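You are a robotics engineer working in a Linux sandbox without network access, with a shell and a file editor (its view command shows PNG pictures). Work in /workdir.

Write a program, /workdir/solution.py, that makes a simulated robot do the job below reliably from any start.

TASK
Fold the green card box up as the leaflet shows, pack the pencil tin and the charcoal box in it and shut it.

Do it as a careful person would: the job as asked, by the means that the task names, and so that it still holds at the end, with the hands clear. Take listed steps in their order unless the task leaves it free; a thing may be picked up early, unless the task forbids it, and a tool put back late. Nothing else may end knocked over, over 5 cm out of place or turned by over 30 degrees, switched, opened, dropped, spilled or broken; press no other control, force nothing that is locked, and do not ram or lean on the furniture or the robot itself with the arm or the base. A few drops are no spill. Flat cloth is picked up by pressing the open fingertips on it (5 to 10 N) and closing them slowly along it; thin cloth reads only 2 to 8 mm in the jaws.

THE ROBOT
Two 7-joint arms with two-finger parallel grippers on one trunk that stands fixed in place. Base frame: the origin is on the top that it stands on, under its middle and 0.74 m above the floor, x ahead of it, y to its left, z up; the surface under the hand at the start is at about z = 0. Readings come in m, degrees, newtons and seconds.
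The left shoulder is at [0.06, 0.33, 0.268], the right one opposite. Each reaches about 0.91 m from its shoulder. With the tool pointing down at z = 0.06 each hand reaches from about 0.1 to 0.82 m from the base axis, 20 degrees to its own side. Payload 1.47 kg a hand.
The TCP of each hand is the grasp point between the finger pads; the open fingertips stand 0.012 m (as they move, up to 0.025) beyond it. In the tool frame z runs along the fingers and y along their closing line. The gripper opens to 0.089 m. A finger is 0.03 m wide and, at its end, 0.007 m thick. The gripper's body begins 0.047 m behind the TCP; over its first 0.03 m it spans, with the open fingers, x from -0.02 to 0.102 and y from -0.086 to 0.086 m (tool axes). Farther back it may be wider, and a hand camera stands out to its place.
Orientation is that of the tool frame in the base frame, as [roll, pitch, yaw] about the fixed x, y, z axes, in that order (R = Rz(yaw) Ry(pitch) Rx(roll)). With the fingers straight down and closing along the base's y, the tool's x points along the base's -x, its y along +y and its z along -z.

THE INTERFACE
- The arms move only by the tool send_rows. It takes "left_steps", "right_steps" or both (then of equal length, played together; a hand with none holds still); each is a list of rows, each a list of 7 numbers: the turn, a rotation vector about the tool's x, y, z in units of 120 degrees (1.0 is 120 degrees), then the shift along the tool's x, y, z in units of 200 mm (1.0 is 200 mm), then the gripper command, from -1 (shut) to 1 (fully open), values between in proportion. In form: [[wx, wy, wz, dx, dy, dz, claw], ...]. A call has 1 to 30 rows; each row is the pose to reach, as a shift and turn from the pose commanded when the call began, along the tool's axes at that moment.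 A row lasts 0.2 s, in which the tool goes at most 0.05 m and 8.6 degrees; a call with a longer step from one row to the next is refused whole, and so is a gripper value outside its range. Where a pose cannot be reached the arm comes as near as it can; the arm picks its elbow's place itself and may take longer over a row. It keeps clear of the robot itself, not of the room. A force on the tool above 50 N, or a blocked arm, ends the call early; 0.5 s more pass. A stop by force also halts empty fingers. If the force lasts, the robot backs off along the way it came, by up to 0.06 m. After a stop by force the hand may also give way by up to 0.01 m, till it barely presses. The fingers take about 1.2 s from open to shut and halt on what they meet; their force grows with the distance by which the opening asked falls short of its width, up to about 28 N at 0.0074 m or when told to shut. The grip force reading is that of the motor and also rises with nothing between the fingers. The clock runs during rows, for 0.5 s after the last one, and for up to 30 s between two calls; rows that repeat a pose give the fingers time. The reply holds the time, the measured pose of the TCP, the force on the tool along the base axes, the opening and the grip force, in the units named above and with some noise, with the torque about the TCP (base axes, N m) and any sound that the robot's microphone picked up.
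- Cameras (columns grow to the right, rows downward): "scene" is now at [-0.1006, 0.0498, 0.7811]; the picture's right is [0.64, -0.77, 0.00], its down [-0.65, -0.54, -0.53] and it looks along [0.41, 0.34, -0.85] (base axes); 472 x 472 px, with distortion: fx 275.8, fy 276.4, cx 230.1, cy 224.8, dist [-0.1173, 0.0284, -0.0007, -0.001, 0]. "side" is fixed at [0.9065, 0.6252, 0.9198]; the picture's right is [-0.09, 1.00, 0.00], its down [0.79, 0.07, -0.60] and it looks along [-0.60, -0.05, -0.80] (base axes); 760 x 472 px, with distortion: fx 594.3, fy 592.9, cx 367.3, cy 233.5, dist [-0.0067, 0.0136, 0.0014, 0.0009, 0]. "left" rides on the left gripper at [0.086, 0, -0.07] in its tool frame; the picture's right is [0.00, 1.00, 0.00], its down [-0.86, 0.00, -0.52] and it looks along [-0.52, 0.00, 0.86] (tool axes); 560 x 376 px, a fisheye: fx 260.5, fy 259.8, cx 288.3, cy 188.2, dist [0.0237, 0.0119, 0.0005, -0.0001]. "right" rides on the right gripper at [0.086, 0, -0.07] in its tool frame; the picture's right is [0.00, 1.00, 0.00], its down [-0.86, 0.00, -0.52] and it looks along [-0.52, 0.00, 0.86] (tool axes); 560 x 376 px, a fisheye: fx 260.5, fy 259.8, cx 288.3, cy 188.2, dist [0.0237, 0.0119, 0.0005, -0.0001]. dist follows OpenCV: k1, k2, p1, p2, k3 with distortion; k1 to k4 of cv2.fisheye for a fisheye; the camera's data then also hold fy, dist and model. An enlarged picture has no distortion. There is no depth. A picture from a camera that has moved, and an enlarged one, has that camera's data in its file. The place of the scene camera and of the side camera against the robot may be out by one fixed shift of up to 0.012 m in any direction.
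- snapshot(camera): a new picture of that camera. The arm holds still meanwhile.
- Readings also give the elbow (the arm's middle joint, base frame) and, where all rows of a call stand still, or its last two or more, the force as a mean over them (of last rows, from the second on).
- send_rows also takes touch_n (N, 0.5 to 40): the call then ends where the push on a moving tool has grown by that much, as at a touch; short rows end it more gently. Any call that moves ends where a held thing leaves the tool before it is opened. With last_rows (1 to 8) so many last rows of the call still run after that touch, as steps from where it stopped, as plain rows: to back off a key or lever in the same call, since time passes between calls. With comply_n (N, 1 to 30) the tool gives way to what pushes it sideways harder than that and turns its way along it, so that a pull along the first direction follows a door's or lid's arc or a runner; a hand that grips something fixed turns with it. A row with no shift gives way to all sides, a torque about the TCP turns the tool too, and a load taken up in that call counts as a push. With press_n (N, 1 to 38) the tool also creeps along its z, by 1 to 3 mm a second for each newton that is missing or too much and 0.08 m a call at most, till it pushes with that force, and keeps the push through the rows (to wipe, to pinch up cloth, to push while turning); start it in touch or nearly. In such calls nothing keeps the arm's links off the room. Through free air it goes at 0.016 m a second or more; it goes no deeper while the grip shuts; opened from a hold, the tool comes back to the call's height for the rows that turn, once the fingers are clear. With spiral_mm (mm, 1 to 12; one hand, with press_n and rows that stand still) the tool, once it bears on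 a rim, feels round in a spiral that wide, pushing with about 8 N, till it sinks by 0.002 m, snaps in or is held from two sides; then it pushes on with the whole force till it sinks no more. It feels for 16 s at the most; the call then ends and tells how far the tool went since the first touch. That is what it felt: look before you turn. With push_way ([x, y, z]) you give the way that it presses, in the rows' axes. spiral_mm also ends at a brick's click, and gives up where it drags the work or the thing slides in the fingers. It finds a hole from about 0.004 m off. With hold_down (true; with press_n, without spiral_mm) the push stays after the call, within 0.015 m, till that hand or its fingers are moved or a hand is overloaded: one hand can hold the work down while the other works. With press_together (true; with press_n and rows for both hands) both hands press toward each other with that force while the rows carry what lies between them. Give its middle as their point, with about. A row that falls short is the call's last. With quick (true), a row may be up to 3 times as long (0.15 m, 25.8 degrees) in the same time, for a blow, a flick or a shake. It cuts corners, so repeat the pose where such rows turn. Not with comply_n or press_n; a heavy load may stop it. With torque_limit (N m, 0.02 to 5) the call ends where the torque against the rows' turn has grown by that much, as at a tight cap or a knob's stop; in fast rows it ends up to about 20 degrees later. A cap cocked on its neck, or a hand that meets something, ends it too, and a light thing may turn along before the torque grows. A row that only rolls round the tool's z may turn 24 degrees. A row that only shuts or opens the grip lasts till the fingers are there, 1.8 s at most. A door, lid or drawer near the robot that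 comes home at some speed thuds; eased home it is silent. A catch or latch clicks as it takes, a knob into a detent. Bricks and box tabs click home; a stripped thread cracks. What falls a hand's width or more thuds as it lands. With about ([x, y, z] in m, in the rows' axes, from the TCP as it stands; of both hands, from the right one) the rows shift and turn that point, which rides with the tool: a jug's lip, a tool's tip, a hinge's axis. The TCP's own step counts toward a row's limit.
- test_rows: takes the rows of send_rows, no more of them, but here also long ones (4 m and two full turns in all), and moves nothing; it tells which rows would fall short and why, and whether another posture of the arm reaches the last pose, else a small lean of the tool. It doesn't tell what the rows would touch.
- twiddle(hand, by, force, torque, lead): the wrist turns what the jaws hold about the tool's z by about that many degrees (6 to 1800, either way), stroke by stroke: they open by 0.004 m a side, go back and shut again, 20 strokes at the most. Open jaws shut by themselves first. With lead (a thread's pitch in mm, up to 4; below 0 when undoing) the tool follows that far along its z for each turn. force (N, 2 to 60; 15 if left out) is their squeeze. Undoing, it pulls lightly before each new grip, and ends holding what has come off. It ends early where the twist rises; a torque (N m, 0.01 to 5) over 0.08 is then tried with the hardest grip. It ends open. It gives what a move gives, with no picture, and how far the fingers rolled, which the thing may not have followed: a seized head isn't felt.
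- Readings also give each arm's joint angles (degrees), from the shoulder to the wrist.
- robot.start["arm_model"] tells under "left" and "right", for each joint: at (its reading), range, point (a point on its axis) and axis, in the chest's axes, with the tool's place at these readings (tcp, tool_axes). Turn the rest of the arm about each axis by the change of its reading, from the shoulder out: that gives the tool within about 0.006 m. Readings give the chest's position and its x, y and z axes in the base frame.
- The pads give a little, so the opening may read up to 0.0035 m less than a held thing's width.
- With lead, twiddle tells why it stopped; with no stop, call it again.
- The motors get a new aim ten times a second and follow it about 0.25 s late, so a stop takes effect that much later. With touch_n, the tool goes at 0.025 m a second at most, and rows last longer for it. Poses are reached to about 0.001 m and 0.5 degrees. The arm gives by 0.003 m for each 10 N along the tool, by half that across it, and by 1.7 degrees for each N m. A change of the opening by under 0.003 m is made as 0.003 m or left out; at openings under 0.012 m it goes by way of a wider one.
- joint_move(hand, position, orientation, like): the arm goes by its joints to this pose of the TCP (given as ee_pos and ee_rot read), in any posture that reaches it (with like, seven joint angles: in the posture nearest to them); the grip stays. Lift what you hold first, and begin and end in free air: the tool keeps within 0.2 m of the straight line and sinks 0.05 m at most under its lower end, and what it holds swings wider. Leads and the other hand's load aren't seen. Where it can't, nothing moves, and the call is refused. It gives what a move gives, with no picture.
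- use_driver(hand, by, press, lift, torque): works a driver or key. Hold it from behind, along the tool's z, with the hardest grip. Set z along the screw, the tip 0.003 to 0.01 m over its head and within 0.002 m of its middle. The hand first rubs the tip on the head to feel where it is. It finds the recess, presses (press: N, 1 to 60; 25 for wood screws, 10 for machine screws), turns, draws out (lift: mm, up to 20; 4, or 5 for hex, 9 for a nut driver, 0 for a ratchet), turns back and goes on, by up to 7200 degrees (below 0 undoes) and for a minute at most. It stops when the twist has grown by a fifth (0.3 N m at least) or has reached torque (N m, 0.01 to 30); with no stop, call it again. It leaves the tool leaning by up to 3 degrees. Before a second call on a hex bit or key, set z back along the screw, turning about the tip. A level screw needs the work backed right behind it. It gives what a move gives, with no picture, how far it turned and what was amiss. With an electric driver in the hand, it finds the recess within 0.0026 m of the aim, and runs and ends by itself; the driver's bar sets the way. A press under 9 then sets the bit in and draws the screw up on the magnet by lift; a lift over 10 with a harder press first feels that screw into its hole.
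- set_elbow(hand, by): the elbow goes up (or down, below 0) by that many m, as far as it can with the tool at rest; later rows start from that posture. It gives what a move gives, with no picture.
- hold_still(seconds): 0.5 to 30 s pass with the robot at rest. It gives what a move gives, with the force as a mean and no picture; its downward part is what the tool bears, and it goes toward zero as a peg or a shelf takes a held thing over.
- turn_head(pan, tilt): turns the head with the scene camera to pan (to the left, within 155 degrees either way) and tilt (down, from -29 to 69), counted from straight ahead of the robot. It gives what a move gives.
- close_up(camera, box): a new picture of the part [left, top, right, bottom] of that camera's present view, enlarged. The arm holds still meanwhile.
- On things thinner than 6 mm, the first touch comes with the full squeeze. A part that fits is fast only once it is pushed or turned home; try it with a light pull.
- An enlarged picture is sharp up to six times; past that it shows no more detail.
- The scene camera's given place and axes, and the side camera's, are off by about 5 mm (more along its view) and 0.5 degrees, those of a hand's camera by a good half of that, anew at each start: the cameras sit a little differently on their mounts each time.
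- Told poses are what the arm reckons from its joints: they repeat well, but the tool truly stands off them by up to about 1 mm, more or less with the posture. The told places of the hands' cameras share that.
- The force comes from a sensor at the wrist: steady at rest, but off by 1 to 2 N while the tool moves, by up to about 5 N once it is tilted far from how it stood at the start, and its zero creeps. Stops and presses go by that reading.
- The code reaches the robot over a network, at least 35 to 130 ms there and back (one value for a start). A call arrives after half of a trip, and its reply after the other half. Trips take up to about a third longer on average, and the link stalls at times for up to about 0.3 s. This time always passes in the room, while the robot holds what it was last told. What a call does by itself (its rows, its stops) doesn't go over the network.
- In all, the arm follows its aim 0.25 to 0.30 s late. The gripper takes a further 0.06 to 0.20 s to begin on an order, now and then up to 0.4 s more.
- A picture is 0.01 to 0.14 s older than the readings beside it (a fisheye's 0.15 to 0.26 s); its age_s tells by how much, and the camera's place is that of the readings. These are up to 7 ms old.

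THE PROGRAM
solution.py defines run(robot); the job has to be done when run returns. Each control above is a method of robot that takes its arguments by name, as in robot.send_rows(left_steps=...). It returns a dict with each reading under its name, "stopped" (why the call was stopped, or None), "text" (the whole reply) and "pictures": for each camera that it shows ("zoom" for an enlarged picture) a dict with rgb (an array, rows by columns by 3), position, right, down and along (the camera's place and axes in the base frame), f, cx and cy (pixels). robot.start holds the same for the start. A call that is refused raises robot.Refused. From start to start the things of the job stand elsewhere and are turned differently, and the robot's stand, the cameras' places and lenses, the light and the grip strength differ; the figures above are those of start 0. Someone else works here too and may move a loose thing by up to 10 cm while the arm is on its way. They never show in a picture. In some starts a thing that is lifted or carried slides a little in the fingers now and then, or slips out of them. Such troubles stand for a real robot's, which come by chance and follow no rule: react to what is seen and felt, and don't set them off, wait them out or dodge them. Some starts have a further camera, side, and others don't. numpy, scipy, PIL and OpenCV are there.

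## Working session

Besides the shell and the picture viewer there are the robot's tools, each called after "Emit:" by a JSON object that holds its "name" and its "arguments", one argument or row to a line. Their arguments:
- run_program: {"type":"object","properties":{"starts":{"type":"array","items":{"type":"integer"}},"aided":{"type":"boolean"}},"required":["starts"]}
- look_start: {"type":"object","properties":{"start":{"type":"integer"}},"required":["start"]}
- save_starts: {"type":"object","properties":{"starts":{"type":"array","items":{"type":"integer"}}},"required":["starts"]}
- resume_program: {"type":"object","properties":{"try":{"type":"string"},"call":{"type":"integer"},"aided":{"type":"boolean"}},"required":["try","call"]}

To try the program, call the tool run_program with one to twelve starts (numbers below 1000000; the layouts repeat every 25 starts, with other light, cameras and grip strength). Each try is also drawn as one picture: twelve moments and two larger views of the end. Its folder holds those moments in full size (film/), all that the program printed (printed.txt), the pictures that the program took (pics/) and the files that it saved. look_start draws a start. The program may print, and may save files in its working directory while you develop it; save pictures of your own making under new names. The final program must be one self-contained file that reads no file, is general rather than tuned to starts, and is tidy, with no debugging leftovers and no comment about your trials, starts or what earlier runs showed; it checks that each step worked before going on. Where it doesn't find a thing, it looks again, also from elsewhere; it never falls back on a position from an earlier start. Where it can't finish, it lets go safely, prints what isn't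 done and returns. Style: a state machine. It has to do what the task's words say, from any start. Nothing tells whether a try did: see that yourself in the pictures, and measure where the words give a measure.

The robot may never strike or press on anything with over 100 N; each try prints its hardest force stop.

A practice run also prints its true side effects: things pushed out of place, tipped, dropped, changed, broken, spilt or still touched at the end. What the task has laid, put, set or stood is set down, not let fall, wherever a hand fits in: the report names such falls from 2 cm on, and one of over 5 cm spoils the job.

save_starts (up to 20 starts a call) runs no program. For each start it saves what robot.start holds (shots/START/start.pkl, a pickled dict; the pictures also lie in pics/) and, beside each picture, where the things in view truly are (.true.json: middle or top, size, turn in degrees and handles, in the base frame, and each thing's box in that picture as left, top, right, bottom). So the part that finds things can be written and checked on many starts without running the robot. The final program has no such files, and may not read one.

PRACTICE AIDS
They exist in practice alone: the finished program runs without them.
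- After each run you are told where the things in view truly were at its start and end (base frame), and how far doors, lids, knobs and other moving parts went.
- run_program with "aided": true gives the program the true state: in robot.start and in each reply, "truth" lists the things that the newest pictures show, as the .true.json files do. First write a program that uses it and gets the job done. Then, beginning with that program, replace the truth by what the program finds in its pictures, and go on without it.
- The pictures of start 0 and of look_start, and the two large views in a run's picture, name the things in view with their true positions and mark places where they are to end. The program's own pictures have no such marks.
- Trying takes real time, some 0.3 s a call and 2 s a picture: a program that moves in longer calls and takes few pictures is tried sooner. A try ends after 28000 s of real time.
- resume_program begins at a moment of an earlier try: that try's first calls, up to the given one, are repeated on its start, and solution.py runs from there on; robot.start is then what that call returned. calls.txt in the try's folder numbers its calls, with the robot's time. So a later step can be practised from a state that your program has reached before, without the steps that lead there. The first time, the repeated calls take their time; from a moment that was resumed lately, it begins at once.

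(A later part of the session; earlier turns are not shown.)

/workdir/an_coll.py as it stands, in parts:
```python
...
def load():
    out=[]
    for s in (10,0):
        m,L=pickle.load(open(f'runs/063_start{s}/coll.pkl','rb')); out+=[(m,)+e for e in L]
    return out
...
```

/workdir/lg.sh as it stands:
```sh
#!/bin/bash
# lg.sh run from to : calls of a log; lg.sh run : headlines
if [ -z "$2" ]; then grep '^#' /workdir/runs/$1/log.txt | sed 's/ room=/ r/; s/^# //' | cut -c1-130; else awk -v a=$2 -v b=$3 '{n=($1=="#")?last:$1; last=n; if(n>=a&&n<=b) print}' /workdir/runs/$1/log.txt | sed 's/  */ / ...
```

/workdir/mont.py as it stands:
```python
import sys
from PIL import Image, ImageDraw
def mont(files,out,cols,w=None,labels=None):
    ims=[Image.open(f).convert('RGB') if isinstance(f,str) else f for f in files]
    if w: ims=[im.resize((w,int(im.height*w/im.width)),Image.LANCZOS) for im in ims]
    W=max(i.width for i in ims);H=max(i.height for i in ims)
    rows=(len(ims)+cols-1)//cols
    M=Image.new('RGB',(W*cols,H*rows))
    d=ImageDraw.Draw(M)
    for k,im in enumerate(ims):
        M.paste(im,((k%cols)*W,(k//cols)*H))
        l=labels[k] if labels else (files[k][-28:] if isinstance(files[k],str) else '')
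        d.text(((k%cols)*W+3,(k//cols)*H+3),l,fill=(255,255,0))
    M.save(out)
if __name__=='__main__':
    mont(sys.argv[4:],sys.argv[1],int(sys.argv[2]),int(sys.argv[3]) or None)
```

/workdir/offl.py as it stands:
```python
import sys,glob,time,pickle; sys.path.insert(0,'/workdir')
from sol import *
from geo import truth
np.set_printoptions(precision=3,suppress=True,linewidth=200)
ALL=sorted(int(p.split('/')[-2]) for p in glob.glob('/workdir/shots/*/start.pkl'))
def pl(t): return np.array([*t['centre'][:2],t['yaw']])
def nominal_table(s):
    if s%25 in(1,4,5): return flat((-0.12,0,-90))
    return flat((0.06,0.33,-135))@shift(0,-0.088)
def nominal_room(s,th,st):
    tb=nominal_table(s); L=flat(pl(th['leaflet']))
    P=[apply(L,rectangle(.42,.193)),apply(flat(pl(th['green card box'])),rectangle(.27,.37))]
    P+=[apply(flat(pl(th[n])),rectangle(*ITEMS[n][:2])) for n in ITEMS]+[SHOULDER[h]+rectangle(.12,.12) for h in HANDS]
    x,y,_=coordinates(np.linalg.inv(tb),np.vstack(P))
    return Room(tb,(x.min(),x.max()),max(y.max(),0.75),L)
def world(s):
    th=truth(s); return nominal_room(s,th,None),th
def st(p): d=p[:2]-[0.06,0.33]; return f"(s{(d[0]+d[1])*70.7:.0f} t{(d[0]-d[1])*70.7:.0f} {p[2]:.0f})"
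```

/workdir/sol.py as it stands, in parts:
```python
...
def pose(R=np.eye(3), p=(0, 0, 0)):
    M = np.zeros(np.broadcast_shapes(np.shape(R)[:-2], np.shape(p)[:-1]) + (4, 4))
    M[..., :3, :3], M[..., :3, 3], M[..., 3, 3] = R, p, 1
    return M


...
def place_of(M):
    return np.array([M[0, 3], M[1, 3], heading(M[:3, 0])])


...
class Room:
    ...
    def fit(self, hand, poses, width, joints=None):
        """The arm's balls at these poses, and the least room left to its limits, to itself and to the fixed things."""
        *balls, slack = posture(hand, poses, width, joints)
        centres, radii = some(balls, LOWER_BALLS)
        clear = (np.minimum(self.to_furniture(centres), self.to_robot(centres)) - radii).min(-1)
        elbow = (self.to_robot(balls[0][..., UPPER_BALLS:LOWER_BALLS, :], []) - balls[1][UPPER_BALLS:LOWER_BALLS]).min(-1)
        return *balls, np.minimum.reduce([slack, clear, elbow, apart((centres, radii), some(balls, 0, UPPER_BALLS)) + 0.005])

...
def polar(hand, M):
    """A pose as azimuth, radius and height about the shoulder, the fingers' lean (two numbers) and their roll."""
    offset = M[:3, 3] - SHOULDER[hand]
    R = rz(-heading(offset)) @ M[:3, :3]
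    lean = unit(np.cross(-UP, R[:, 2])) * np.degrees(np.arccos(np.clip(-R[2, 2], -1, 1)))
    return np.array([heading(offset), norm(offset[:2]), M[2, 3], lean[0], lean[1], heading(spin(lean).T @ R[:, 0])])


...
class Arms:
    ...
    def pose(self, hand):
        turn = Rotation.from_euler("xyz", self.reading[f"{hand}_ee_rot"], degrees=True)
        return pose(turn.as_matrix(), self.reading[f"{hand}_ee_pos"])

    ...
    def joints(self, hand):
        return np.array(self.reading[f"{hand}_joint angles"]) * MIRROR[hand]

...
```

Emit:
{"name": "run_program", "arguments": {
  "starts": [6,10,0,7],
  "aided": true
}}

```text
start 6: the program ran to its end; ended at 91 s after 51 calls; force stops 3, the hardest at 56 N; side effects: kit box leaflet is still touched; picture: runs/066_start6/film.png
truly, at the start (base frame, m): green card box middle [0.297, 0.447, 0.002], turned 127.0 degrees; pencil tin middle [0.553, 0.568, 0.009], turned -126.0 degrees; green card box inside top [0.295, 0.446, 0.003], turned 127.0 degrees; charcoal box middle [0.081, 0.094, 0.009], turned -56.0 degrees; green card box leaflet middle [0.448, 0.115, 0.133], turned -143.0 degrees; green card box right side middle [0.23, 0.535, 0.002], turned to 0.0 degrees (shut 90.0, open 0.0); green card box right back ear middle [0.145, 0.471, 0.002], turned to 0.0 degrees (shut 90.0, open 0.0); green card box right front ear middle [0.315, 0.6, 0.002], turned to -0.0 degrees (shut 90.0, open 0.0); green card box left back ear middle [0.279, 0.294, 0.002], turned to 0.0 degrees (shut 90.0, open 0.0); green card box left side middle [0.364, 0.358, 0.002], turned to 0.0 degrees (shut 90.0, open 0.0); green card box right lid wing middle [0.068, 0.4, 0.002], turned to 0.0 degrees (shut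 90.0, open 0.0); green card box left lid wing middle [0.19, 0.239, 0.002], turned to 0.0 degrees (shut 90.0, open 0.0); green card box left front ear middle [0.449, 0.423, 0.002], turned to -0.0 degrees (shut 90.0, open 0.0); green card box back wall middle [0.212, 0.383, 0.002], turned to -0.0 degrees (shut 90.0, open 0.0)
truly, at the end (base frame, m): green card box middle [0.359, 0.528, 0.002], turned 101.0 degrees; pencil tin middle [0.592, 0.586, 0.009], turned -112.0 degrees; green card box inside top [0.358, 0.528, 0.003], turned 101.0 degrees; charcoal box middle [0.081, 0.094, 0.009], turned -56.0 degrees; green card box leaflet middle [0.385, 0.325, 0.135], turned 87.0 degrees; green card box left back ear middle [0.278, 0.398, 0.002], turned to 0.0 degrees (shut 90.0, open 0.0); green card box left side middle [0.381, 0.419, 0.002], turned to -0.2 degrees (shut 90.0, open 0.0); green card box left lid wing middle [0.173, 0.387, 0.002], turned to 0.1 degrees (shut 90.0, open 0.0); green card box left front ear middle [0.487, 0.44, 0.002], turned to 0.0 degrees (shut 90.0, open 0.0); green card box back wall middle [0.255, 0.507, 0.002], turned to -0.0 degrees (shut 90.0, open 0.0); green card box lid middle [0.156, 0.487, 0.002], turned to -0.0 degrees (shut 90.0, open 0.0); green card box front wall middle [0.464, 0.549, 0.002], turned to 0.3 degrees (shut 90.0, open 0.0); green card box wall top middle [0.491, 0.555, 0.002], turned to 0.0 degrees (shut 90.0, open 0.0); green card box inner wall middle [0.518, 0.56, 0.002], turned to 0.0 degrees (shut 90.0, open 0.0); green card box lid flap middle [0.062, 0.468, 0.002], turned to 0.0 degrees (shut 90.0, open 0.0); green card box right back ear middle [0.234, 0.616, 0.002], turned to 0.1 degrees (shut 90.0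, open 0.0)
truly, parts that move: green card box right side turns from 90 (shut) to 0 (open) degrees: 0 at the start, 0 to 0.1 on the way, 0.1 at the end; green card box right back ear turns from 90 (shut) to 0 (open) degrees: 0 at the start, 0 to 0.1 on the way, 0.1 at the end; green card box right front ear turns from 90 (shut) to 0 (open) degrees: -0 at the start, -0 to -0 on the way, 0 at the end; green card box left back ear turns from 90 (shut) to 0 (open) degrees: 0 at the start, 0 to 0.1 on the way, 0 at the end; green card box left side turns from 90 (shut) to 0 (open) degrees: 0 at the start, -0.3 to 0.1 on the way, -0.2 at the end; green card box right lid wing turns from 90 (shut) to 0 (open) degrees: 0 at the start, 0 to 0 on the way, 0 at the end; green card box left lid wing turns from 90 (shut) to 0 (open) degrees: 0 at the start, 0 to 0.1 on the way, 0.1 at the end; green card box left front ear turns from 90 (shut) to 0 (open) degrees: -0 at the start, -0 to 0.2 on the way, 0 at the end
# TROUBLE at 21 in crease: the right arm was stopped: stopped in row 6 (right hand): the force on the tool passed its limit at 50 N (the readings are from after the stop); the commanded pose is now the measured one
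# TROUBLE at 37 in clear: the right arm was stopped: stopped in row 4 (right hand): the force on the tool passed its limit at 56 N (the readings are from after the stop); the commanded pose is now the measured one
# TROUBLE at 48 in crease: the right arm was stopped: stopped in row 8 (right hand): the force on the tool passed its limit at 54 N (the readings are from after the stop); the commanded pose is now the measured one
# END missing ['right side', 'left side', 'right back ear', 'left back ear', 'right front ear', 'left front ear', 'front wall', 'right wing', 'left wing', 'flap', 'back wall', 'pencil tin', 'charcoal box', 'lid'] t=91 calls=51 wall=93

start 10: the program ran to its end; ended at 620 s after 246 calls; force stops 0; side effects: none; picture: runs/066_start10/film.png
truly, at the start (base frame, m): green card box middle [0.368, 0.472, 0.002], turned 168.0 degrees; pencil tin middle [0.614, 0.692, 0.009], turned -17.0 degrees; green card box inside top [0.368, 0.47, 0.003], turned 168.0 degrees; charcoal box middle [0.121, 0.204, 0.009], turned -1.0 degrees; green card box lid flap middle [0.303, 0.175, 0.002], turned to 0.0 degrees (shut 90.0, open 0.0); green card box left lid wing middle [0.422, 0.244, 0.002], turned to 0.0 degrees (shut 90.0, open 0.0); green card box front wall middle [0.391, 0.575, 0.002], turned to -0.0 degrees (shut 90.0, open 0.0); green card box wall top middle [0.397, 0.603, 0.002], turned to -0.0 degrees (shut 90.0, open 0.0); green card box right front ear middle [0.282, 0.6, 0.002], turned to -0.0 degrees (shut 90.0, open 0.0); green card box right side middle [0.259, 0.495, 0.002], turned to 0.0 degrees (shut 90.0, open 0.0); green card box inner wall middle [0.402, 0.629, 0.002], turned to 0.0 degrees (shut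 90.0, open 0.0); green card box left front ear middle [0.499, 0.553, 0.002], turned to -0.0 degrees (shut 90.0, open 0.0); green card box left side middle [0.477, 0.448, 0.002], turned to 0.0 degrees (shut 90.0, open 0.0); green card box lid middle [0.324, 0.269, 0.002], turned to 0.0 degrees (shut 90.0, open 0.0); green card box back wall middle [0.345, 0.368, 0.002], turned to -0.0 degrees (shut 90.0, open 0.0); green card box leaflet middle [0.694, 0.276, 0.133], turned -121.0 degrees
truly, at the end (base frame, m): green card box middle [0.414, 0.506, 0.002], turned 176.0 degrees; pencil tin middle [0.614, 0.692, 0.009], turned -17.0 degrees; green card box inside top [0.414, 0.504, 0.003], turned 176.0 degrees; charcoal box middle [0.121, 0.204, 0.009], turned -1.0 degrees; green card box wall top middle [0.42, 0.584, 0.051], turned to 85.2 degrees (shut 90.0, open 0.0); green card box inner wall middle [0.42, 0.58, 0.027], turned to 93.9 degrees (shut 90.0, open 0.0); green card box front wall middle [0.421, 0.587, 0.026], turned to 89.4 degrees (shut 90.0, open 0.0); green card box right front ear middle [0.363, 0.588, 0.026], turned to 89.6 degrees (shut 90.0, open 0.0); green card box right side middle [0.328, 0.512, 0.026], turned to 89.5 degrees (shut 90.0, open 0.0); green card box left front ear middle [0.478, 0.579, 0.026], turned to 89.6 degrees (shut 90.0, open 0.0); green card box left side middle [0.501, 0.499, 0.026], turned to 89.7 degrees (shut 90.0, open 0.0); green card box right back ear middle [0.348, 0.425, 0.026], turned to 73.8 degrees (shut 90.0, open 0.0); green card box lid flap middle [0.391, 0.203, 0.002], turned to 0.3 degrees (shut 90.0, open 0.0); green card box left back ear middle [0.467, 0.42, 0.026], turned to 84.4 degrees (shut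 90.0, open 0.0); green card box right lid wing middle [0.317, 0.302, 0.02], turned to 92.5 degrees (shut 90.0, open 0.0); green card box back wall middle [0.406, 0.4, 0.002], turned to -0.0 degrees (shut 90.0, open 0.0)
truly, parts that move: green card box lid flap turns from 90 (shut) to 0 (open) degrees: 0 at the start, 0 to 0.3 on the way, 0.3 at the end; green card box left lid wing turns from 90 (shut) to 0 (open) degrees: 0 at the start, 0 to 156.4 on the way, 92.9 at the end; green card box front wall turns from 90 (shut) to 0 (open) degrees: -0 at the start, -0.1 to 90.6 on the way, 89.4 at the end; green card box wall top turns from 90 (shut) to 0 (open) degrees: -0 at the start, -0 to 97.1 on the way, 85.2 at the end; green card box right front ear turns from 90 (shut) to 0 (open) degrees: -0 at the start, -37.7 to 150.3 on the way, 89.6 at the end; green card box right side turns from 90 (shut) to 0 (open) degrees: 0 at the start, 0 to 149 on the way, 89.5 at the end; green card box inner wall turns from 90 (shut) to 0 (open) degrees: 0 at the start, 0 to 109.3 on the way, 93.9 at the end; green card box left front ear turns from 90 (shut) to 0 (open) degrees: -0 at the start, -38.5 to 144.4 on the way, 89.6 at the end
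# TROUBLE at 185 in crease: the right arm was stopped: stopped in row 5 (right hand): the arm was blocked (hand on the other arm); the commanded pose is now the measured one
# TROUBLE at 232 in crease: the left arm finds no clear way
# TROUBLE at 238 in crease: the left arm finds no clear way
# TROUBLE at 244 in crease: the left arm finds no clear way
# END missing ['flap', 'back wall', 'pencil tin', 'charcoal box', 'lid'] t=620 calls=246 wall=729

start 0: the program ran to its end; ended at 963 s after 410 calls; force stops 0; side effects: none; picture: runs/066_start0/film.png
truly, at the start (base frame, m): green card box middle [0.382, 0.464, 0.002], turned 139.0 degrees; pencil tin middle [0.565, 0.709, 0.009], turned -103.0 degrees; green card box inside top [0.381, 0.463, 0.003], turned 139.0 degrees; charcoal box middle [0.085, 0.18, 0.009], turned 90.0 degrees; green card box leaflet middle [0.55, 0.288, 0.133], turned -133.0 degrees; green card box right side middle [0.299, 0.537, 0.002], turned to 0.0 degrees (shut 90.0, open 0.0); green card box front wall middle [0.453, 0.544, 0.002], turned to -0.0 degrees (shut 90.0, open 0.0); green card box back wall middle [0.312, 0.384, 0.002], turned to -0.0 degrees (shut 90.0, open 0.0); green card box right front ear middle [0.37, 0.618, 0.002], turned to -0.0 degrees (shut 90.0, open 0.0); green card box wall top middle [0.471, 0.565, 0.002], turned to -0.0 degrees (shut 90.0, open 0.0); green card box right back ear middle [0.229, 0.458, 0.002], turned to 0.0 degrees (shut 90.0, open 0.0); green card box left side middle [0.466, 0.391, 0.002], turned to 0.0 degrees (shut 90.0, open 0.0); green card box inner wall middle [0.489, 0.585, 0.002], turned to 0.0 degrees (shut 90.0, open 0.0); green card box left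 front ear middle [0.537, 0.471, 0.002], turned to -0.0 degrees (shut 90.0, open 0.0); green card box left back ear middle [0.396, 0.311, 0.002], turned to 0.0 degrees (shut 90.0, open 0.0); green card box left lid wing middle [0.319, 0.239, 0.002], turned to 0.0 degrees (shut 90.0, open 0.0)
truly, at the end (base frame, m): green card box middle [0.204, 0.222, 0.002], turned -24.0 degrees; pencil tin middle [0.623, 0.726, 0.009], turned -42.0 degrees; green card box inside top [0.205, 0.223, 0.003], turned -24.0 degrees; charcoal box middle [0.071, 0.175, 0.009], turned 93.0 degrees; green card box left front ear middle [0.12, 0.173, 0.027], turned to 89.6 degrees (shut 90.0, open 0.0); green card box wall top middle [0.173, 0.15, 0.051], turned to 82.7 degrees (shut 90.0, open 0.0); green card box front wall middle [0.171, 0.147, 0.026], turned to 89.5 degrees (shut 90.0, open 0.0); green card box inner wall middle [0.174, 0.153, 0.027], turned to 96.4 degrees (shut 90.0, open 0.0); green card box left side middle [0.125, 0.257, 0.026], turned to 88.9 degrees (shut 90.0, open 0.0); green card box right front ear middle [0.225, 0.127, 0.026], turned to 89.6 degrees (shut 90.0, open 0.0); green card box right side middle [0.284, 0.187, 0.026], turned to 89.4 degrees (shut 90.0, open 0.0); green card box right back ear middle [0.289, 0.267, 0.026], turned to 94.1 degrees (shut 90.0, open 0.0); green card box left back ear middle [0.181, 0.315, 0.027], turned to 94.1 degrees (shut 90.0, open 0.0); green card box right lid wing middle [0.334, 0.314, 0.093], turned to 90.9 degrees (shut 90.0, open 0.0); green card box lid flap middle [0.271, 0.372, 0.172], turned to 59.7 degrees (shut 90.0, open 0.0); green card box lid middle [0.266, 0.362, 0.084], turned to 59.8 degrees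 (shut 90.0, open 0.0)
truly, parts that move: green card box right side turns from 90 (shut) to 0 (open) degrees: 0 at the start, 0 to 146.7 on the way, 89.4 at the end; green card box front wall turns from 90 (shut) to 0 (open) degrees: -0 at the start, -0 to 90.6 on the way, 89.5 at the end; green card box back wall turns from 90 (shut) to 0 (open) degrees: -0 at the start, -1.9 to 28.8 on the way, 11.8 at the end; green card box right front ear turns from 90 (shut) to 0 (open) degrees: -0 at the start, -27.9 to 147.2 on the way, 89.6 at the end; green card box wall top turns from 90 (shut) to 0 (open) degrees: -0 at the start, -0 to 97.5 on the way, 82.7 at the end; green card box right back ear turns from 90 (shut) to 0 (open) degrees: 0 at the start, -27.9 to 158.2 on the way, 94.1 at the end; green card box left side turns from 90 (shut) to 0 (open) degrees: 0 at the start, 0 to 146.7 on the way, 88.9 at the end; green card box inner wall turns from 90 (shut) to 0 (open) degrees: 0 at the start, 0 to 109.5 on the way, 96.4 at the end
# TROUBLE at 146 in crease: the left arm finds nowhere to rest
# TROUBLE at 382 in check: the back wall stands at 17 degrees
# TROUBLE at 394 in clear: the fingers came down on the charcoal box
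# TROUBLE at 406 in clear: the right arm finds no clear way
# END missing ['back wall', 'pencil tin', 'charcoal box', 'lid'] t=963 calls=410 wall=1044

start 7: the program ran to its end; ended at 582 s after 257 calls; force stops 0; side effects: none; picture: runs/066_start7/film.png
truly, at the start (base frame, m): green card box middle [0.32, 0.384, 0.002], turned 133.0 degrees; pencil tin middle [0.557, 0.573, 0.009], turned -114.0 degrees; green card box inside top [0.319, 0.383, 0.003], turned 133.0 degrees; charcoal box middle [0.012, 0.135, 0.009], turned 160.0 degrees; green card box leaflet middle [0.562, 0.217, 0.133], turned -140.0 degrees; green card box right front ear middle [0.322, 0.539, 0.002], turned to -0.0 degrees (shut 90.0, open 0.0); green card box wall top middle [0.418, 0.476, 0.002], turned to -0.0 degrees (shut 90.0, open 0.0); green card box front wall middle [0.397, 0.457, 0.002], turned to -0.0 degrees (shut 90.0, open 0.0); green card box inner wall middle [0.438, 0.495, 0.002], turned to 0.0 degrees (shut 90.0, open 0.0); green card box right side middle [0.244, 0.465, 0.002], turned to 0.0 degrees (shut 90.0, open 0.0); green card box left front ear middle [0.474, 0.377, 0.002], turned to -0.0 degrees (shut 90.0, open 0.0); green card box left side middle [0.396, 0.303, 0.002], turned to 0.0 degrees (shut 90.0, open 0.0); green card box left back ear middle [0.319, 0.231, 0.002], turned to 0.0 degrees (shut 90.0, open 0.0); green card box right back ear middle [0.167, 0.393, 0.002], turned to 0.0 degrees (shut 90.0, open 0.0); green card box back wall middle [0.242, 0.311, 0.002], turned to -0.0 degrees (shut 90.0, open 0.0); green card box left lid wing middle [0.236, 0.167, 0.002], turned to 0.0 degrees (shut 90.0, open 0.0)
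truly, at the end (base frame, m): green card box middle [0.385, 0.468, 0.002], turned 134.0 degrees; pencil tin middle [0.61, 0.632, 0.009], turned -110.0 degrees; green card box inside top [0.384, 0.467, 0.003], turned 134.0 degrees; charcoal box middle [0.012, 0.135, 0.009], turned 160.0 degrees; green card box inner wall middle [0.447, 0.527, 0.054], turned to 52.0 degrees (shut 90.0, open 0.0); green card box wall top middle [0.465, 0.544, 0.044], turned to 58.7 degrees (shut 90.0, open 0.0); green card box front wall middle [0.455, 0.535, 0.021], turned to 52.1 degrees (shut 90.0, open 0.0); green card box right front ear middle [0.403, 0.566, 0.027], turned to 85.5 degrees (shut 90.0, open 0.0); green card box left front ear middle [0.482, 0.481, 0.026], turned to 87.2 degrees (shut 90.0, open 0.0); green card box right back ear middle [0.285, 0.456, 0.027], turned to 85.1 degrees (shut 90.0, open 0.0); green card box left back ear middle [0.365, 0.367, 0.026], turned to 76.9 degrees (shut 90.0, open 0.0); green card box back wall middle [0.308, 0.395, 0.002], turned to 0.3 degrees (shut 90.0, open 0.0); green card box left side middle [0.444, 0.405, 0.026], turned to 89.8 degrees (shut 90.0, open 0.0); green card box right side middle [0.325, 0.532, 0.026], turned to 87.6 degrees (shut 90.0, open 0.0); green card box lid middle [0.235, 0.325, 0.002], turned to -0.4 degrees (shut 90.0, open 0.0); green card box right lid wing middle [0.163, 0.396, 0.002], turned to 0.1 degrees (shut 90.0, open 0.0)
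truly, parts that move: green card box right front ear turns from 90 (shut) to 0 (open) degrees: -0 at the start, -28 to 146.4 on the way, 85.5 at the end; green card box wall top turns from 90 (shut) to 0 (open) degrees: -0 at the start, -0 to 97.7 on the way, 58.7 at the end; green card box front wall turns from 90 (shut) to 0 (open) degrees: -0 at the start, -0 to 90.6 on the way, 52.1 at the end; green card box inner wall turns from 90 (shut) to 0 (open) degrees: 0 at the start, 0 to 90 on the way, 52 at the end; green card box right side turns from 90 (shut) to 0 (open) degrees: 0 at the start, 0 to 146.8 on the way, 87.6 at the end; green card box left front ear turns from 90 (shut) to 0 (open) degrees: -0 at the start, -48.4 to 144.7 on the way, 87.2 at the end; green card box left side turns from 90 (shut) to 0 (open) degrees: 0 at the start, 0 to 151.9 on the way, 89.8 at the end; green card box left back ear turns from 90 (shut) to 0 (open) degrees: 0 at the start, -48.4 to 145.3 on the way, 76.9 at the end
# TROUBLE at 37 in crease: the left arm finds nowhere to rest
# TROUBLE at 205 in crease: the inner wall doesn't come home
# TROUBLE at 229 in crease: the inner wall doesn't come home
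# TROUBLE at 253 in crease: the inner wall doesn't come home
# END missing ['front wall', 'right wing', 'left wing', 'flap', 'back wall', 'pencil tin', 'charcoal box', 'lid'] t=582 calls=257 wall=641
```

```bash
cd /workdir && ./lg.sh 066_start6 10 21; echo; ./lg.sh 066_start10 | grep -v '^OK' | cut -c1-100; echo; ./lg.sh 066_start7 | grep -v '^OK' | cut -c1-100
```

```text
 10 t=16 snap view<survey:927 
# 10 t=16 shift_box [right side] v0 by left room=24 at (297,447,127.1) -> (317,417,127.1)
 11 t=21 travel<drag:806 l tip=[9.6 -0.2 52.9] F=[-0.4 -0.1 0.2] w=60.1 
 12 t=22 join travel<drag:806 
 13 t=23 drag<shift_box:1236 l tip=[9.3 -0.5 15.1] F=[-0.3 -0.2 0.3] w=60.1 
 14 t=25 drag<shift_box:1237 l tip=[9.3 -0.7 2.8] F=[-0.9 0.3 1.2] w=60.1 
 15 t=27 drag<shift_box:1238 l tip=[9.5 -0.9 2.6] F=[0.7 2.9 9.4] w=60.8 
 16 t=30 drag<shift_box:1239 l tip=[-45.7 3.2 2.7] F=[3. 0.8 7.8] w=60.8 
 17 t=32 drag<shift_box:1240 l tip=[-45.9 2.8 57.8] F=[-0.3 -0.1 0.] w=60.1 
 18 t=34 travel<view:806 l tip=[-42.3 -77.8 123.7] F=[-0.3 0.1 0.3] w=60.1 
 19 t=34 snap view<drag:927 
# 19 t=34 crease [right side] v0 by left room=23 at (321,423,125.7)
 20 t=38 travel<hold:806 r tip=[-160.3 56.7 257.6] F=[-8.3 4.1 20.2] w=4.0 
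 21 t=40 travel<hold:806 r tip=[-92.8 46.6 239.9] F=[-0. -0.6 0.4] w=3.2 STOP row 6 (right hand): the force on the tool passed its limit at 50 N (the 
# TROUBLE at 21 in crease: the right arm was stopped: stopped in row 6 (right hand): the force on the tool passed its limit at 50 N (the readings are 

12 t=20 crease  [right side] v0 by left r24 at (368,472,167.7)
34 t=75 crease  [left side] v0 by left r24 at (377,470,166.1)
49 t=112 crease  [left back ear] v0 by left r24 at (370,472,168.1)
75 t=168 shift_box  [right back ear] v0 by left r24 at (368,470,168.5) -> (408,510,176.0)
83 t=189 crease  [right back ear] v0 by left r24 at (408,509,175.5)
101 t=234 crease  [right front ear] v0 by left r23 at (409,510,176.2)
TROUBLE at 121 in check: the right front ear stands at 102 degrees
128 t=292 crease  [right front ear] v0 by left r24 at (409,508,176.5)
146 t=334 crease  [left front ear] v0 by left r24 at (409,507,176.5)
156 t=359 crease  [front wall] v0 by left r24 at (409,507,176.2)
181 t=426 crease  [left wing] v0 by left r24 at (409,507,176.5)
TROUBLE at 185 in crease: the right arm was stopped: stopped in row 5 (right hand): the arm was bloc
190 t=439 crease  [left wing] v0 by left r24 at (408,506,176.5)
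212 t=493 crease  [right wing] v0 by left r12 at (403,507,177.5)
227 t=532 crease  [flap] v0 by right r14 at (415,507,175.7)
TROUBLE at 232 in crease: the left arm finds no clear way
237 t=568 crease  [flap] v0 by right r14 at (414,506,175.8)
TROUBLE at 238 in crease: the left arm finds no clear way
243 t=597 crease  [flap] v0 by right r14 at (414,506,175.8)
TROUBLE at 244 in crease: the left arm finds no clear way
END missing ['flap', 'back wall', 'pencil tin', 'charcoal box', 'lid'] t=620 calls=246 wall=729

9 t=18 clear pencil tin [right side] v0 by left r24 at (320,384,133.2) -> (410,464,133.2)
TROUBLE at 19 in clear: found no place for the pencil tin
27 t=59 shift_box  [right side] v0 by left r24 at (320,384,133.2) -> (400,474,133.2)
37 t=89 crease  [right side] v0 by left r24 at (373,427,133.3)
TROUBLE at 37 in crease: the left arm finds nowhere to rest
41 t=99 crease  [right side] v0 by left r24 at (373,427,133.3)
69 t=167 shift_box  [left side] v0 by left r24 at (377,423,131.0) -> (417,469,131.0)
80 t=192 crease  [left side] v0 by left r24 at (417,469,130.5)
105 t=258 crease  [right back ear] v0 by left r24 at (411,474,133.0)
126 t=304 crease  [left back ear] v0 by left r24 at (412,472,132.5)
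136 t=330 crease  [right front ear] v0 by left r24 at (412,473,132.9)
156 t=372 crease  [left front ear] v0 by left r24 at (411,472,133.5)
172 t=411 shift_box  [front wall] v0 by left r24 at (409,471,133.0) -> (389,471,133.0)
180 t=428 crease  [front wall] v0 by left r24 at (389,471,132.9)
TROUBLE at 205 in crease: the inner wall doesn't come home
212 t=504 crease  [front wall] v0 by left r24 at (387,471,133.2)
TROUBLE at 229 in crease: the inner wall doesn't come home
235 t=544 crease  [front wall] v0 by left r24 at (386,469,133.3)
TROUBLE at 253 in crease: the inner wall doesn't come home
END missing ['front wall', 'right wing', 'left wing', 'flap', 'back wall', 'pencil tin', 'charcoal b
```

```bash
cd /workdir && ls runs/066_start6/film; python3 mont.py /tmp/a.png 4 330 runs/066_start6/film/*0[2-5]*.png 2>&1 | tail -1
```

```text
00_0s.png
01_0s.png
02_12s.png
03_21s.png
04_34s.png
05_40s.png
06_53s.png
07_59s.png
08_74s.png
09_81s.png
10_91s.png
11_91s.png
```

```bash
cd /workdir && python3 mont.py /tmp/a.png 3 400 runs/066_start6/film/0[4-6]_*.png; python3 - <<'E'
from offl import *
import dev
job,name,n,th=pickle.load(open('runs/066_start6/job_019.pkl','rb')); a=job.arms
print(place_of(a.room.leaflet),a.pose('right')[:3,3],polar('right',a.pose('right')),a.joints('right'))
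print({k:th['leaflet'][k] for k in th['leaflet'] if k!='box'})
print(a.room.fit('right',a.pose('right'),0.089,a.joints('right'))[2])
E
```

```text
[   0.448    0.115 -143.   ] [0.459 0.063 0.261] [ 44.58    0.56    0.261   0.     -0.    135.32 ] [  39.5   16.6    6.    90.6   -1.8   72.9 -134.2]
{'name': 'green card box leaflet', 'centre': [0.448, 0.115, 0.133], 'size': [0.42, 0.193, 0.265], 'yaw': -143.0, 'tilt': 0, 'foot_top_z': [0.0, 0.265]}
0.0018346289908553193
```

View /tmp/a.png

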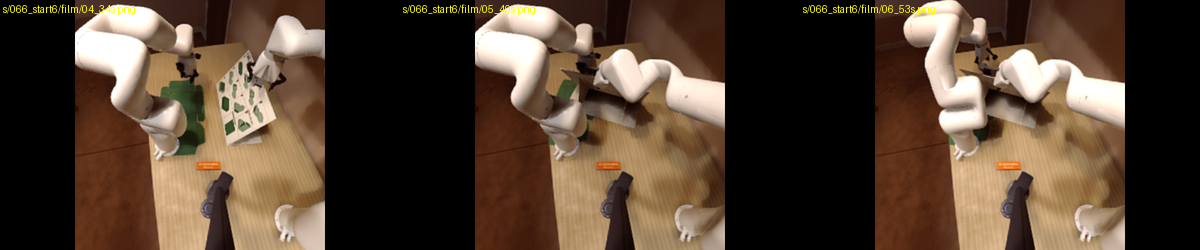

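```bash
cd /workdir && ./lg.sh 066_start7 180 205 125; ./lg.sh 066_start10 170 186 125 | grep -v snap
```

```text
 180 t=428 snap view<shift_box:927 
# 180 t=428 crease [front wall] v0 by left room=24 at (389,471,132.9)
 181 t=433 travel<hold:806 r tip=[3.7 48.7 101.] F=[0.3 -0.6 0.3] w=0.0 el=44 
 182 t=434 join travel<hold:806 
 183 t=438 hold:960 r tip=[3.3 47.5 23.] F=[0.2 -0.5 0.1] w=0.0 
 184 t=440 hold:962 r tip=[2.5 48.7 14.7] F=[0.4 -0.5 0.4] w=0.0 
 185 t=443 hold:967 r tip=[2.9 48.8 13.6] F=[-0.9 -3.6 25.7] w=0.0 LBE=82 LS=91
 186 t=446 travel<view:806 l tip=[65.3 15.1 135.9] F=[-0. 0.4 0.1] w=35.3 O=[-1 -4 26] 
 187 t=446 snap view:927 
 188 t=448 travel<land:806 l tip=[11.6 -147.7 93.6] F=[-0.1 0.5 0.2] w=40.0 O=[-1 -3 26] 
 189 t=449 travel<land:806 l tip=[0.4 -176.2 86.4] F=[-0. 0.4 0.2] w=40.0 O=[-1 -3 26] 
 190 t=453 land<front_wall:991 l tip=[0.7 -176. 8.5] F=[-0. 0.4 0.] w=40.0 O=[-1 -3 26] 
 191 t=454 land<front_wall:994 l tip=[0.7 -175.9 3.2] F=[-0.2 0.3 0.6] w=40.0 O=[-1 -3 26] 
 192 t=458 front_wall:1098 l tip=[0.6 -147.6 39.3] F=[1.9 -8.1 4.1] w=41.5 O=[-3 2 28] IW=16 WT=30
 193 t=459 front_wall:1099 l tip=[-0.1 -171.8 3.3] F=[-0.1 0.4 0.5] w=40.0 O=[-3 2 27] IW=1 WT=7
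 194 t=463 front_wall:1100 l tip=[-0.5 -124.2 68.2] F=[-0.8 -2.2 0.] w=40.3 O=[-2 2 27] FW=26 IW=14 LFE=86 WT=32
 195 t=466 front_wall:1106 l tip=[-0.6 -61.8 73.] F=[-1.2 -1.6 1.6] w=40.3 O=[-2 2 27] FW=48 IW=13 LFE=88 WT=76
 196 t=469 front_wall:1107 l tip=[-0.4 -39.4 54.6] F=[1.6 -0.1 6.3] w=40.3 O=[-2 2 27] FW=61 IW=12 RFE=88 RS=90 WT=98
 197 t=477 hold front_wall:1108 l tip=[-0.6 -39.3 54.6] F=[1.6 -0.1 6.3] w=40.3 O=[-2 2 27] 
 198 t=480 front_wall:1109 l tip=[-0. -157.8 68.1] F=[-0.6 0.3 1.1] w=53.6 O=[-2 2 28] FW=33 IW=4 RFE=85 RS=88 WT=57
 199 t=484 front_wall:1114 l tip=[-0.9 -62.8 46.1] F=[-1.2 -1.9 5.6] w=57.3 O=[-2 1 27] FW=76 IW=5 LFE=89 RFE=88 WT=89
 200 t=487 front_wall:1115 l tip=[-0.9 -64.2 19.] F=[-0.4 6.9 7.4] w=36.9 O=[-1 1 27] FW=87 IW=75 RFE=89 RS=90 WT=72
 201 t=488 front_wall:1116 l tip=[-0.8 -69. 9.6] F=[0. 9.9 13.6] w=32.9 O=[-1 0 26] FW=89 WT=88
 202 t=490 front_wall:1117 l tip=[-1. -68.9 9.7] F=[0.2 14.1 13.7] w=31.9 O=[-1 -1 26] 
 203 t=492 front_wall:1119 l tip=[-0.9 -75.4 10.6] F=[-0.1 7.3 10.3] w=45.6 O=[0 -2 26] FW=90 IW=79 WT=84
 204 t=493 front_wall:1120 l tip=[-0.4 -79.3 53.5] F=[0.4 0.2 1.1] w=32.9 O=[-1 -1 26] FW=66 IW=48 LBE=81 RFE=88 RS=88 WT=67 
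 205 t=494 front_wall:1120 l tip=[0. -79.3 84.8] F=[0.2 0.8 0.] w=31.6 O=[-1 -2 26] FW=50 IW=43 RFE=85 WT=59
# TROUBLE at 205 in crease: the inner wall doesn't come home
 170 t=406 front_wall:1115 l tip=[-0.6 -66.9 18.7] F=[-0.5 -0.6 0.] w=33.6 O=[2 3 24] FW=89 IW=45 LFE=90 LS=90 RS=90 WT=96 ST
 171 t=407 front_wall:1115 l tip=[-0.5 -67. 18.4] F=[-1.4 0.9 2.9] w=33.3 O=[2 3 24] 
 172 t=409 front_wall:1116 l tip=[-0. -71.3 5.5] F=[0.5 1.7 2.6] w=28.9 O=[2 3 24] IW=62
 173 t=410 front_wall:1117 l tip=[0.6 -78.7 7.] F=[-0.4 -4.8 -0.1] w=9.1 O=[2 2 24] FW=90 IW=109 WT=71
 174 t=412 front_wall:1119 l tip=[0.3 -79.4 6.4] F=[-0.1 0.3 0.1] w=31.5 O=[2 2 24] IW=101 WT=78
 175 t=413 front_wall:1120 l tip=[0.3 -79.7 85.] F=[0.1 0.2 -0.4] w=31.5 O=[2 2 24] 
 176 t=415 front_wall:1123 l tip=[-0.6 -73.7 59.6] F=[0. 0. 0.2] w=0.0 O=[2 2 24] WT=79
 177 t=416 front_wall:1124 l tip=[-0. -73.3 52.8] F=[0.2 -0.3 0.1] w=0.0 O=[2 2 24] IW=98 WT=81 !!heard click, click
 178 t=421 front_wall:1125 l tip=[-1.6 -74.8 51.8] F=[3. 2.9 14.7] w=0.0 O=[1 0 23] IW=94 WT=85
 179 t=422 front_wall:1126 l tip=[-0.3 -73.6 77.4] F=[0.2 0.2 0.2] w=0.0 O=[1 1 24] 
 180 t=426 travel<view:806 l tip=[32.6 2. 127.7] F=[0.3 0.1 0.2] w=0.0 O=[1 1 24] 
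# OK front wall {'FW': 89, 'WT': 85, 'IW': 94, 'RS': 90, 'RFE': 90, 'LS': 90, 'LFE': 90}
# 181 t=426 crease [left wing] v0 by left room=24 at (409,507,176.5)
 182 t=427 release<hold:981 r tip=[-3.5 48.5 78.8] F=[0.2 -0.1 -0.9] w=0.0 
 183 t=428 hold release<hold:982 r tip=[-3.3 48.1 79.5] F=[0.2 0.2 -0.6] w=0.0 
 184 t=430 release<hold:982 r tip=[-3.2 47.5 87.8] F=[-1.5 -3. -13.3] w=0.0 
 185 t=432 release<hold:982 r tip=[-2.4 48.1 87.4] F=[-0.3 -0.6 -2.9] w=0.0 STOP row 5 (right hand): the arm was blocked (han
# TROUBLE at 185 in crease: the right arm was stopped: stopped in row 5 (right hand): the arm was blocked (hand on the other 
 186 t=433 let_go<recover:1445 l tip=[29.7 3.2 134.5] F=[-0. 0.6 1.] w=0.0 
```

```bash
cd /workdir && ./lg.sh 066_start10 160 170 125 | grep -v snap; n=$(grep -n 'front_wall<crease:1098' runs/066_start0/log.txt | head -1 | awk '{print $2}'); ./lg.sh 066_start0 $n $((n+15)) 125; ./lg.sh 066_start7 218 226 125
```

```text
 160 t=371 land<front_wall:991 l tip=[0.6 -176.2 9.4] F=[0.2 -0.1 0.] w=40.1 O=[2 1 23] 
 161 t=373 land<front_wall:994 l tip=[0.4 -176.6 3.] F=[0.1 0.3 0.1] w=40.1 O=[2 1 23] 
 162 t=376 front_wall:1098 l tip=[0.2 -148. 39.1] F=[2.4 -9.5 4.8] w=42.0 O=[2 4 24] IW=20 WT=25
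 163 t=378 front_wall:1099 l tip=[-0.6 -171.3 3.3] F=[0.3 -0.1 0.9] w=40.1 O=[2 3 24] IW=4 WT=6
 164 t=382 front_wall:1100 l tip=[0.5 -125. 68.] F=[1.5 -2.3 0.4] w=40.5 O=[2 4 24] FW=28 IW=18 WT=24
 165 t=384 front_wall:1106 l tip=[-0.9 -61.2 73.8] F=[-0.7 -1.3 2.] w=40.5 O=[2 4 25] FW=83 IW=11 LFE=89 LS=86 WT=18
 166 t=387 front_wall:1107 l tip=[0.1 -39. 54.5] F=[2.7 -1.5 6.9] w=40.5 O=[2 4 25] FW=91 IW=16 LFE=94 LS=87 RFE=91 WT=73
 167 t=396 hold front_wall:1108 l tip=[0.1 -38.7 54.] F=[1.8 -1.8 5.8] w=40.5 O=[2 4 24] IW=14 WT=76
 168 t=399 front_wall:1109 l tip=[0. -157.1 67.6] F=[0.1 -0.1 -0.1] w=53.6 O=[2 4 25] FW=41 IW=5 LFE=84 RFE=89 WT=38
 169 t=403 front_wall:1114 l tip=[-0.3 -61. 44.1] F=[-0.1 -1.9 1.5] w=54.0 O=[2 3 24] FW=90 IW=11 LFE=93 RFE=90 WT=67
 170 t=406 front_wall:1115 l tip=[-0.6 -66.9 18.7] F=[-0.5 -0.6 0.] w=33.6 O=[2 3 24] FW=89 IW=45 LFE=90 LS=90 RS=90 WT=96 ST
 217 t=505 front_wall:1098 l tip=[0.3 -147.5 39.5] F=[0.5 -9.8 3.9] w=42.0 O=[-4 2 25] IW=16 WT=29
 218 t=506 front_wall:1099 l tip=[0.2 -171.5 3.9] F=[-0.1 -0.4 -0.1] w=39.9 O=[-4 2 25] IW=1 WT=7
 219 t=511 front_wall:1100 l tip=[-0.6 -124.9 69.] F=[-0.4 -3.5 0.9] w=40.9 O=[-4 2 25] FW=28 IW=14 WT=28
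 220 t=513 front_wall:1106 l tip=[0.1 -62.4 74.2] F=[0.2 -2.3 2.7] w=40.3 O=[-4 2 25] FW=80 IW=8 LFE=88 LS=86 RFE=88 WT=23
 221 t=516 front_wall:1107 l tip=[0.5 -39.4 55.6] F=[0.4 -2. 7.2] w=40.9 O=[-4 2 25] FW=91 IW=13 LFE=94 LS=87 RFE=93 WT=71
 222 t=525 hold front_wall:1108 l tip=[0.5 -38.3 54.4] F=[0.3 -1. 5.7] w=40.3 O=[-4 2 25] IW=11 WT=77
 223 t=528 front_wall:1109 l tip=[0. -157.3 68.3] F=[0.2 -0.6 0.6] w=53.9 O=[-3 1 25] FW=41 IW=2 LFE=85 RFE=86 WT=37
 224 t=531 front_wall:1114 l tip=[0.8 -61.2 44.1] F=[0.4 -2. 2.2] w=54.2 O=[-3 1 25] FW=91 IW=9 LFE=94 RFE=93 WT=69
 225 t=534 front_wall:1115 l tip=[0.3 -67.1 19.2] F=[-0.1 -1. 0.3] w=31.5 O=[-3 1 25] FW=90 IW=46 LFE=91 LS=90 RFE=91 RS=90 W
 226 t=535 front_wall:1115 l tip=[0.2 -67.6 18.5] F=[0.1 -0.1 4.5] w=31.1 O=[-3 2 25] IW=46
 227 t=537 front_wall:1116 l tip=[-0.4 -70.8 5.6] F=[0.2 2.8 4.4] w=28.7 O=[-3 1 25] IW=61 LFE=90 RFE=90
 228 t=538 front_wall:1117 l tip=[-0.4 -78.3 7.1] F=[0.4 -5.6 -1.7] w=9.1 O=[-3 1 25] IW=110 WT=71
 229 t=540 front_wall:1119 l tip=[-0.3 -79.5 6.3] F=[0.1 -0.4 -0.1] w=31.5 O=[-3 1 25] IW=101 WT=78
 230 t=541 front_wall:1120 l tip=[-0. -79.6 84.9] F=[0.2 -0.3 0.1] w=31.5 O=[-3 1 25] 
 231 t=543 front_wall:1123 l tip=[0.1 -73.4 59.1] F=[-0.1 -0.3 -0.1] w=0.0 O=[-3 1 25] 
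 232 t=544 front_wall:1124 l tip=[0.3 -74. 53.6] F=[0.2 -0.4 -0.1] w=0.0 O=[-3 1 25] IW=98 WT=81 !!heard click, click
 218 t=518 travel<view:806 l tip=[79.3 28.2 95.7] F=[0.3 0.4 0.] w=31.6 O=[-1 -1 26] LS=91
 219 t=518 snap view:927 
 220 t=520 travel<front_wall:806 l tip=[23. -131.7 86.2] F=[-0.4 0.6 0.9] w=53.6 O=[0 -3 26] LFE=88
 221 t=522 travel<front_wall:806 l tip=[-0.5 -182.2 83.5] F=[-0.5 0.8 0.8] w=53.6 O=[-1 0 27] 
 222 t=522 front_wall:1112 l tip=[-0. -157.9 69.3] F=[-0.6 0.3 1.4] w=53.6 O=[-1 -1 26] 
 223 t=526 front_wall:1114 l tip=[-0.2 -62.5 44.8] F=[-1.1 -1.9 3.6] w=56.1 O=[-1 -1 26] FW=90 LFE=90 RFE=93 RS=87 WT=61
 224 t=530 front_wall:1115 l tip=[-0.5 -75.1 25.5] F=[1.2 -9.5 8.2] w=40.0 O=[-1 -1 26] IW=70 LFE=92 RS=89 WT=85
 225 t=531 front_wall:1116 l tip=[-0.3 -77.4 23.2] F=[4.6 5.1 34.] w=40.0 O=[-1 -1 26] IW=72 LFE=90 RFE=92 WT=89
 226 t=533 front_wall:1117 l tip=[-0.5 -77.8 23.] F=[3.7 8.5 33.2] w=40.0 O=[-1 -1 26] FW=90 IW=70 RFE=91 WT=91
```

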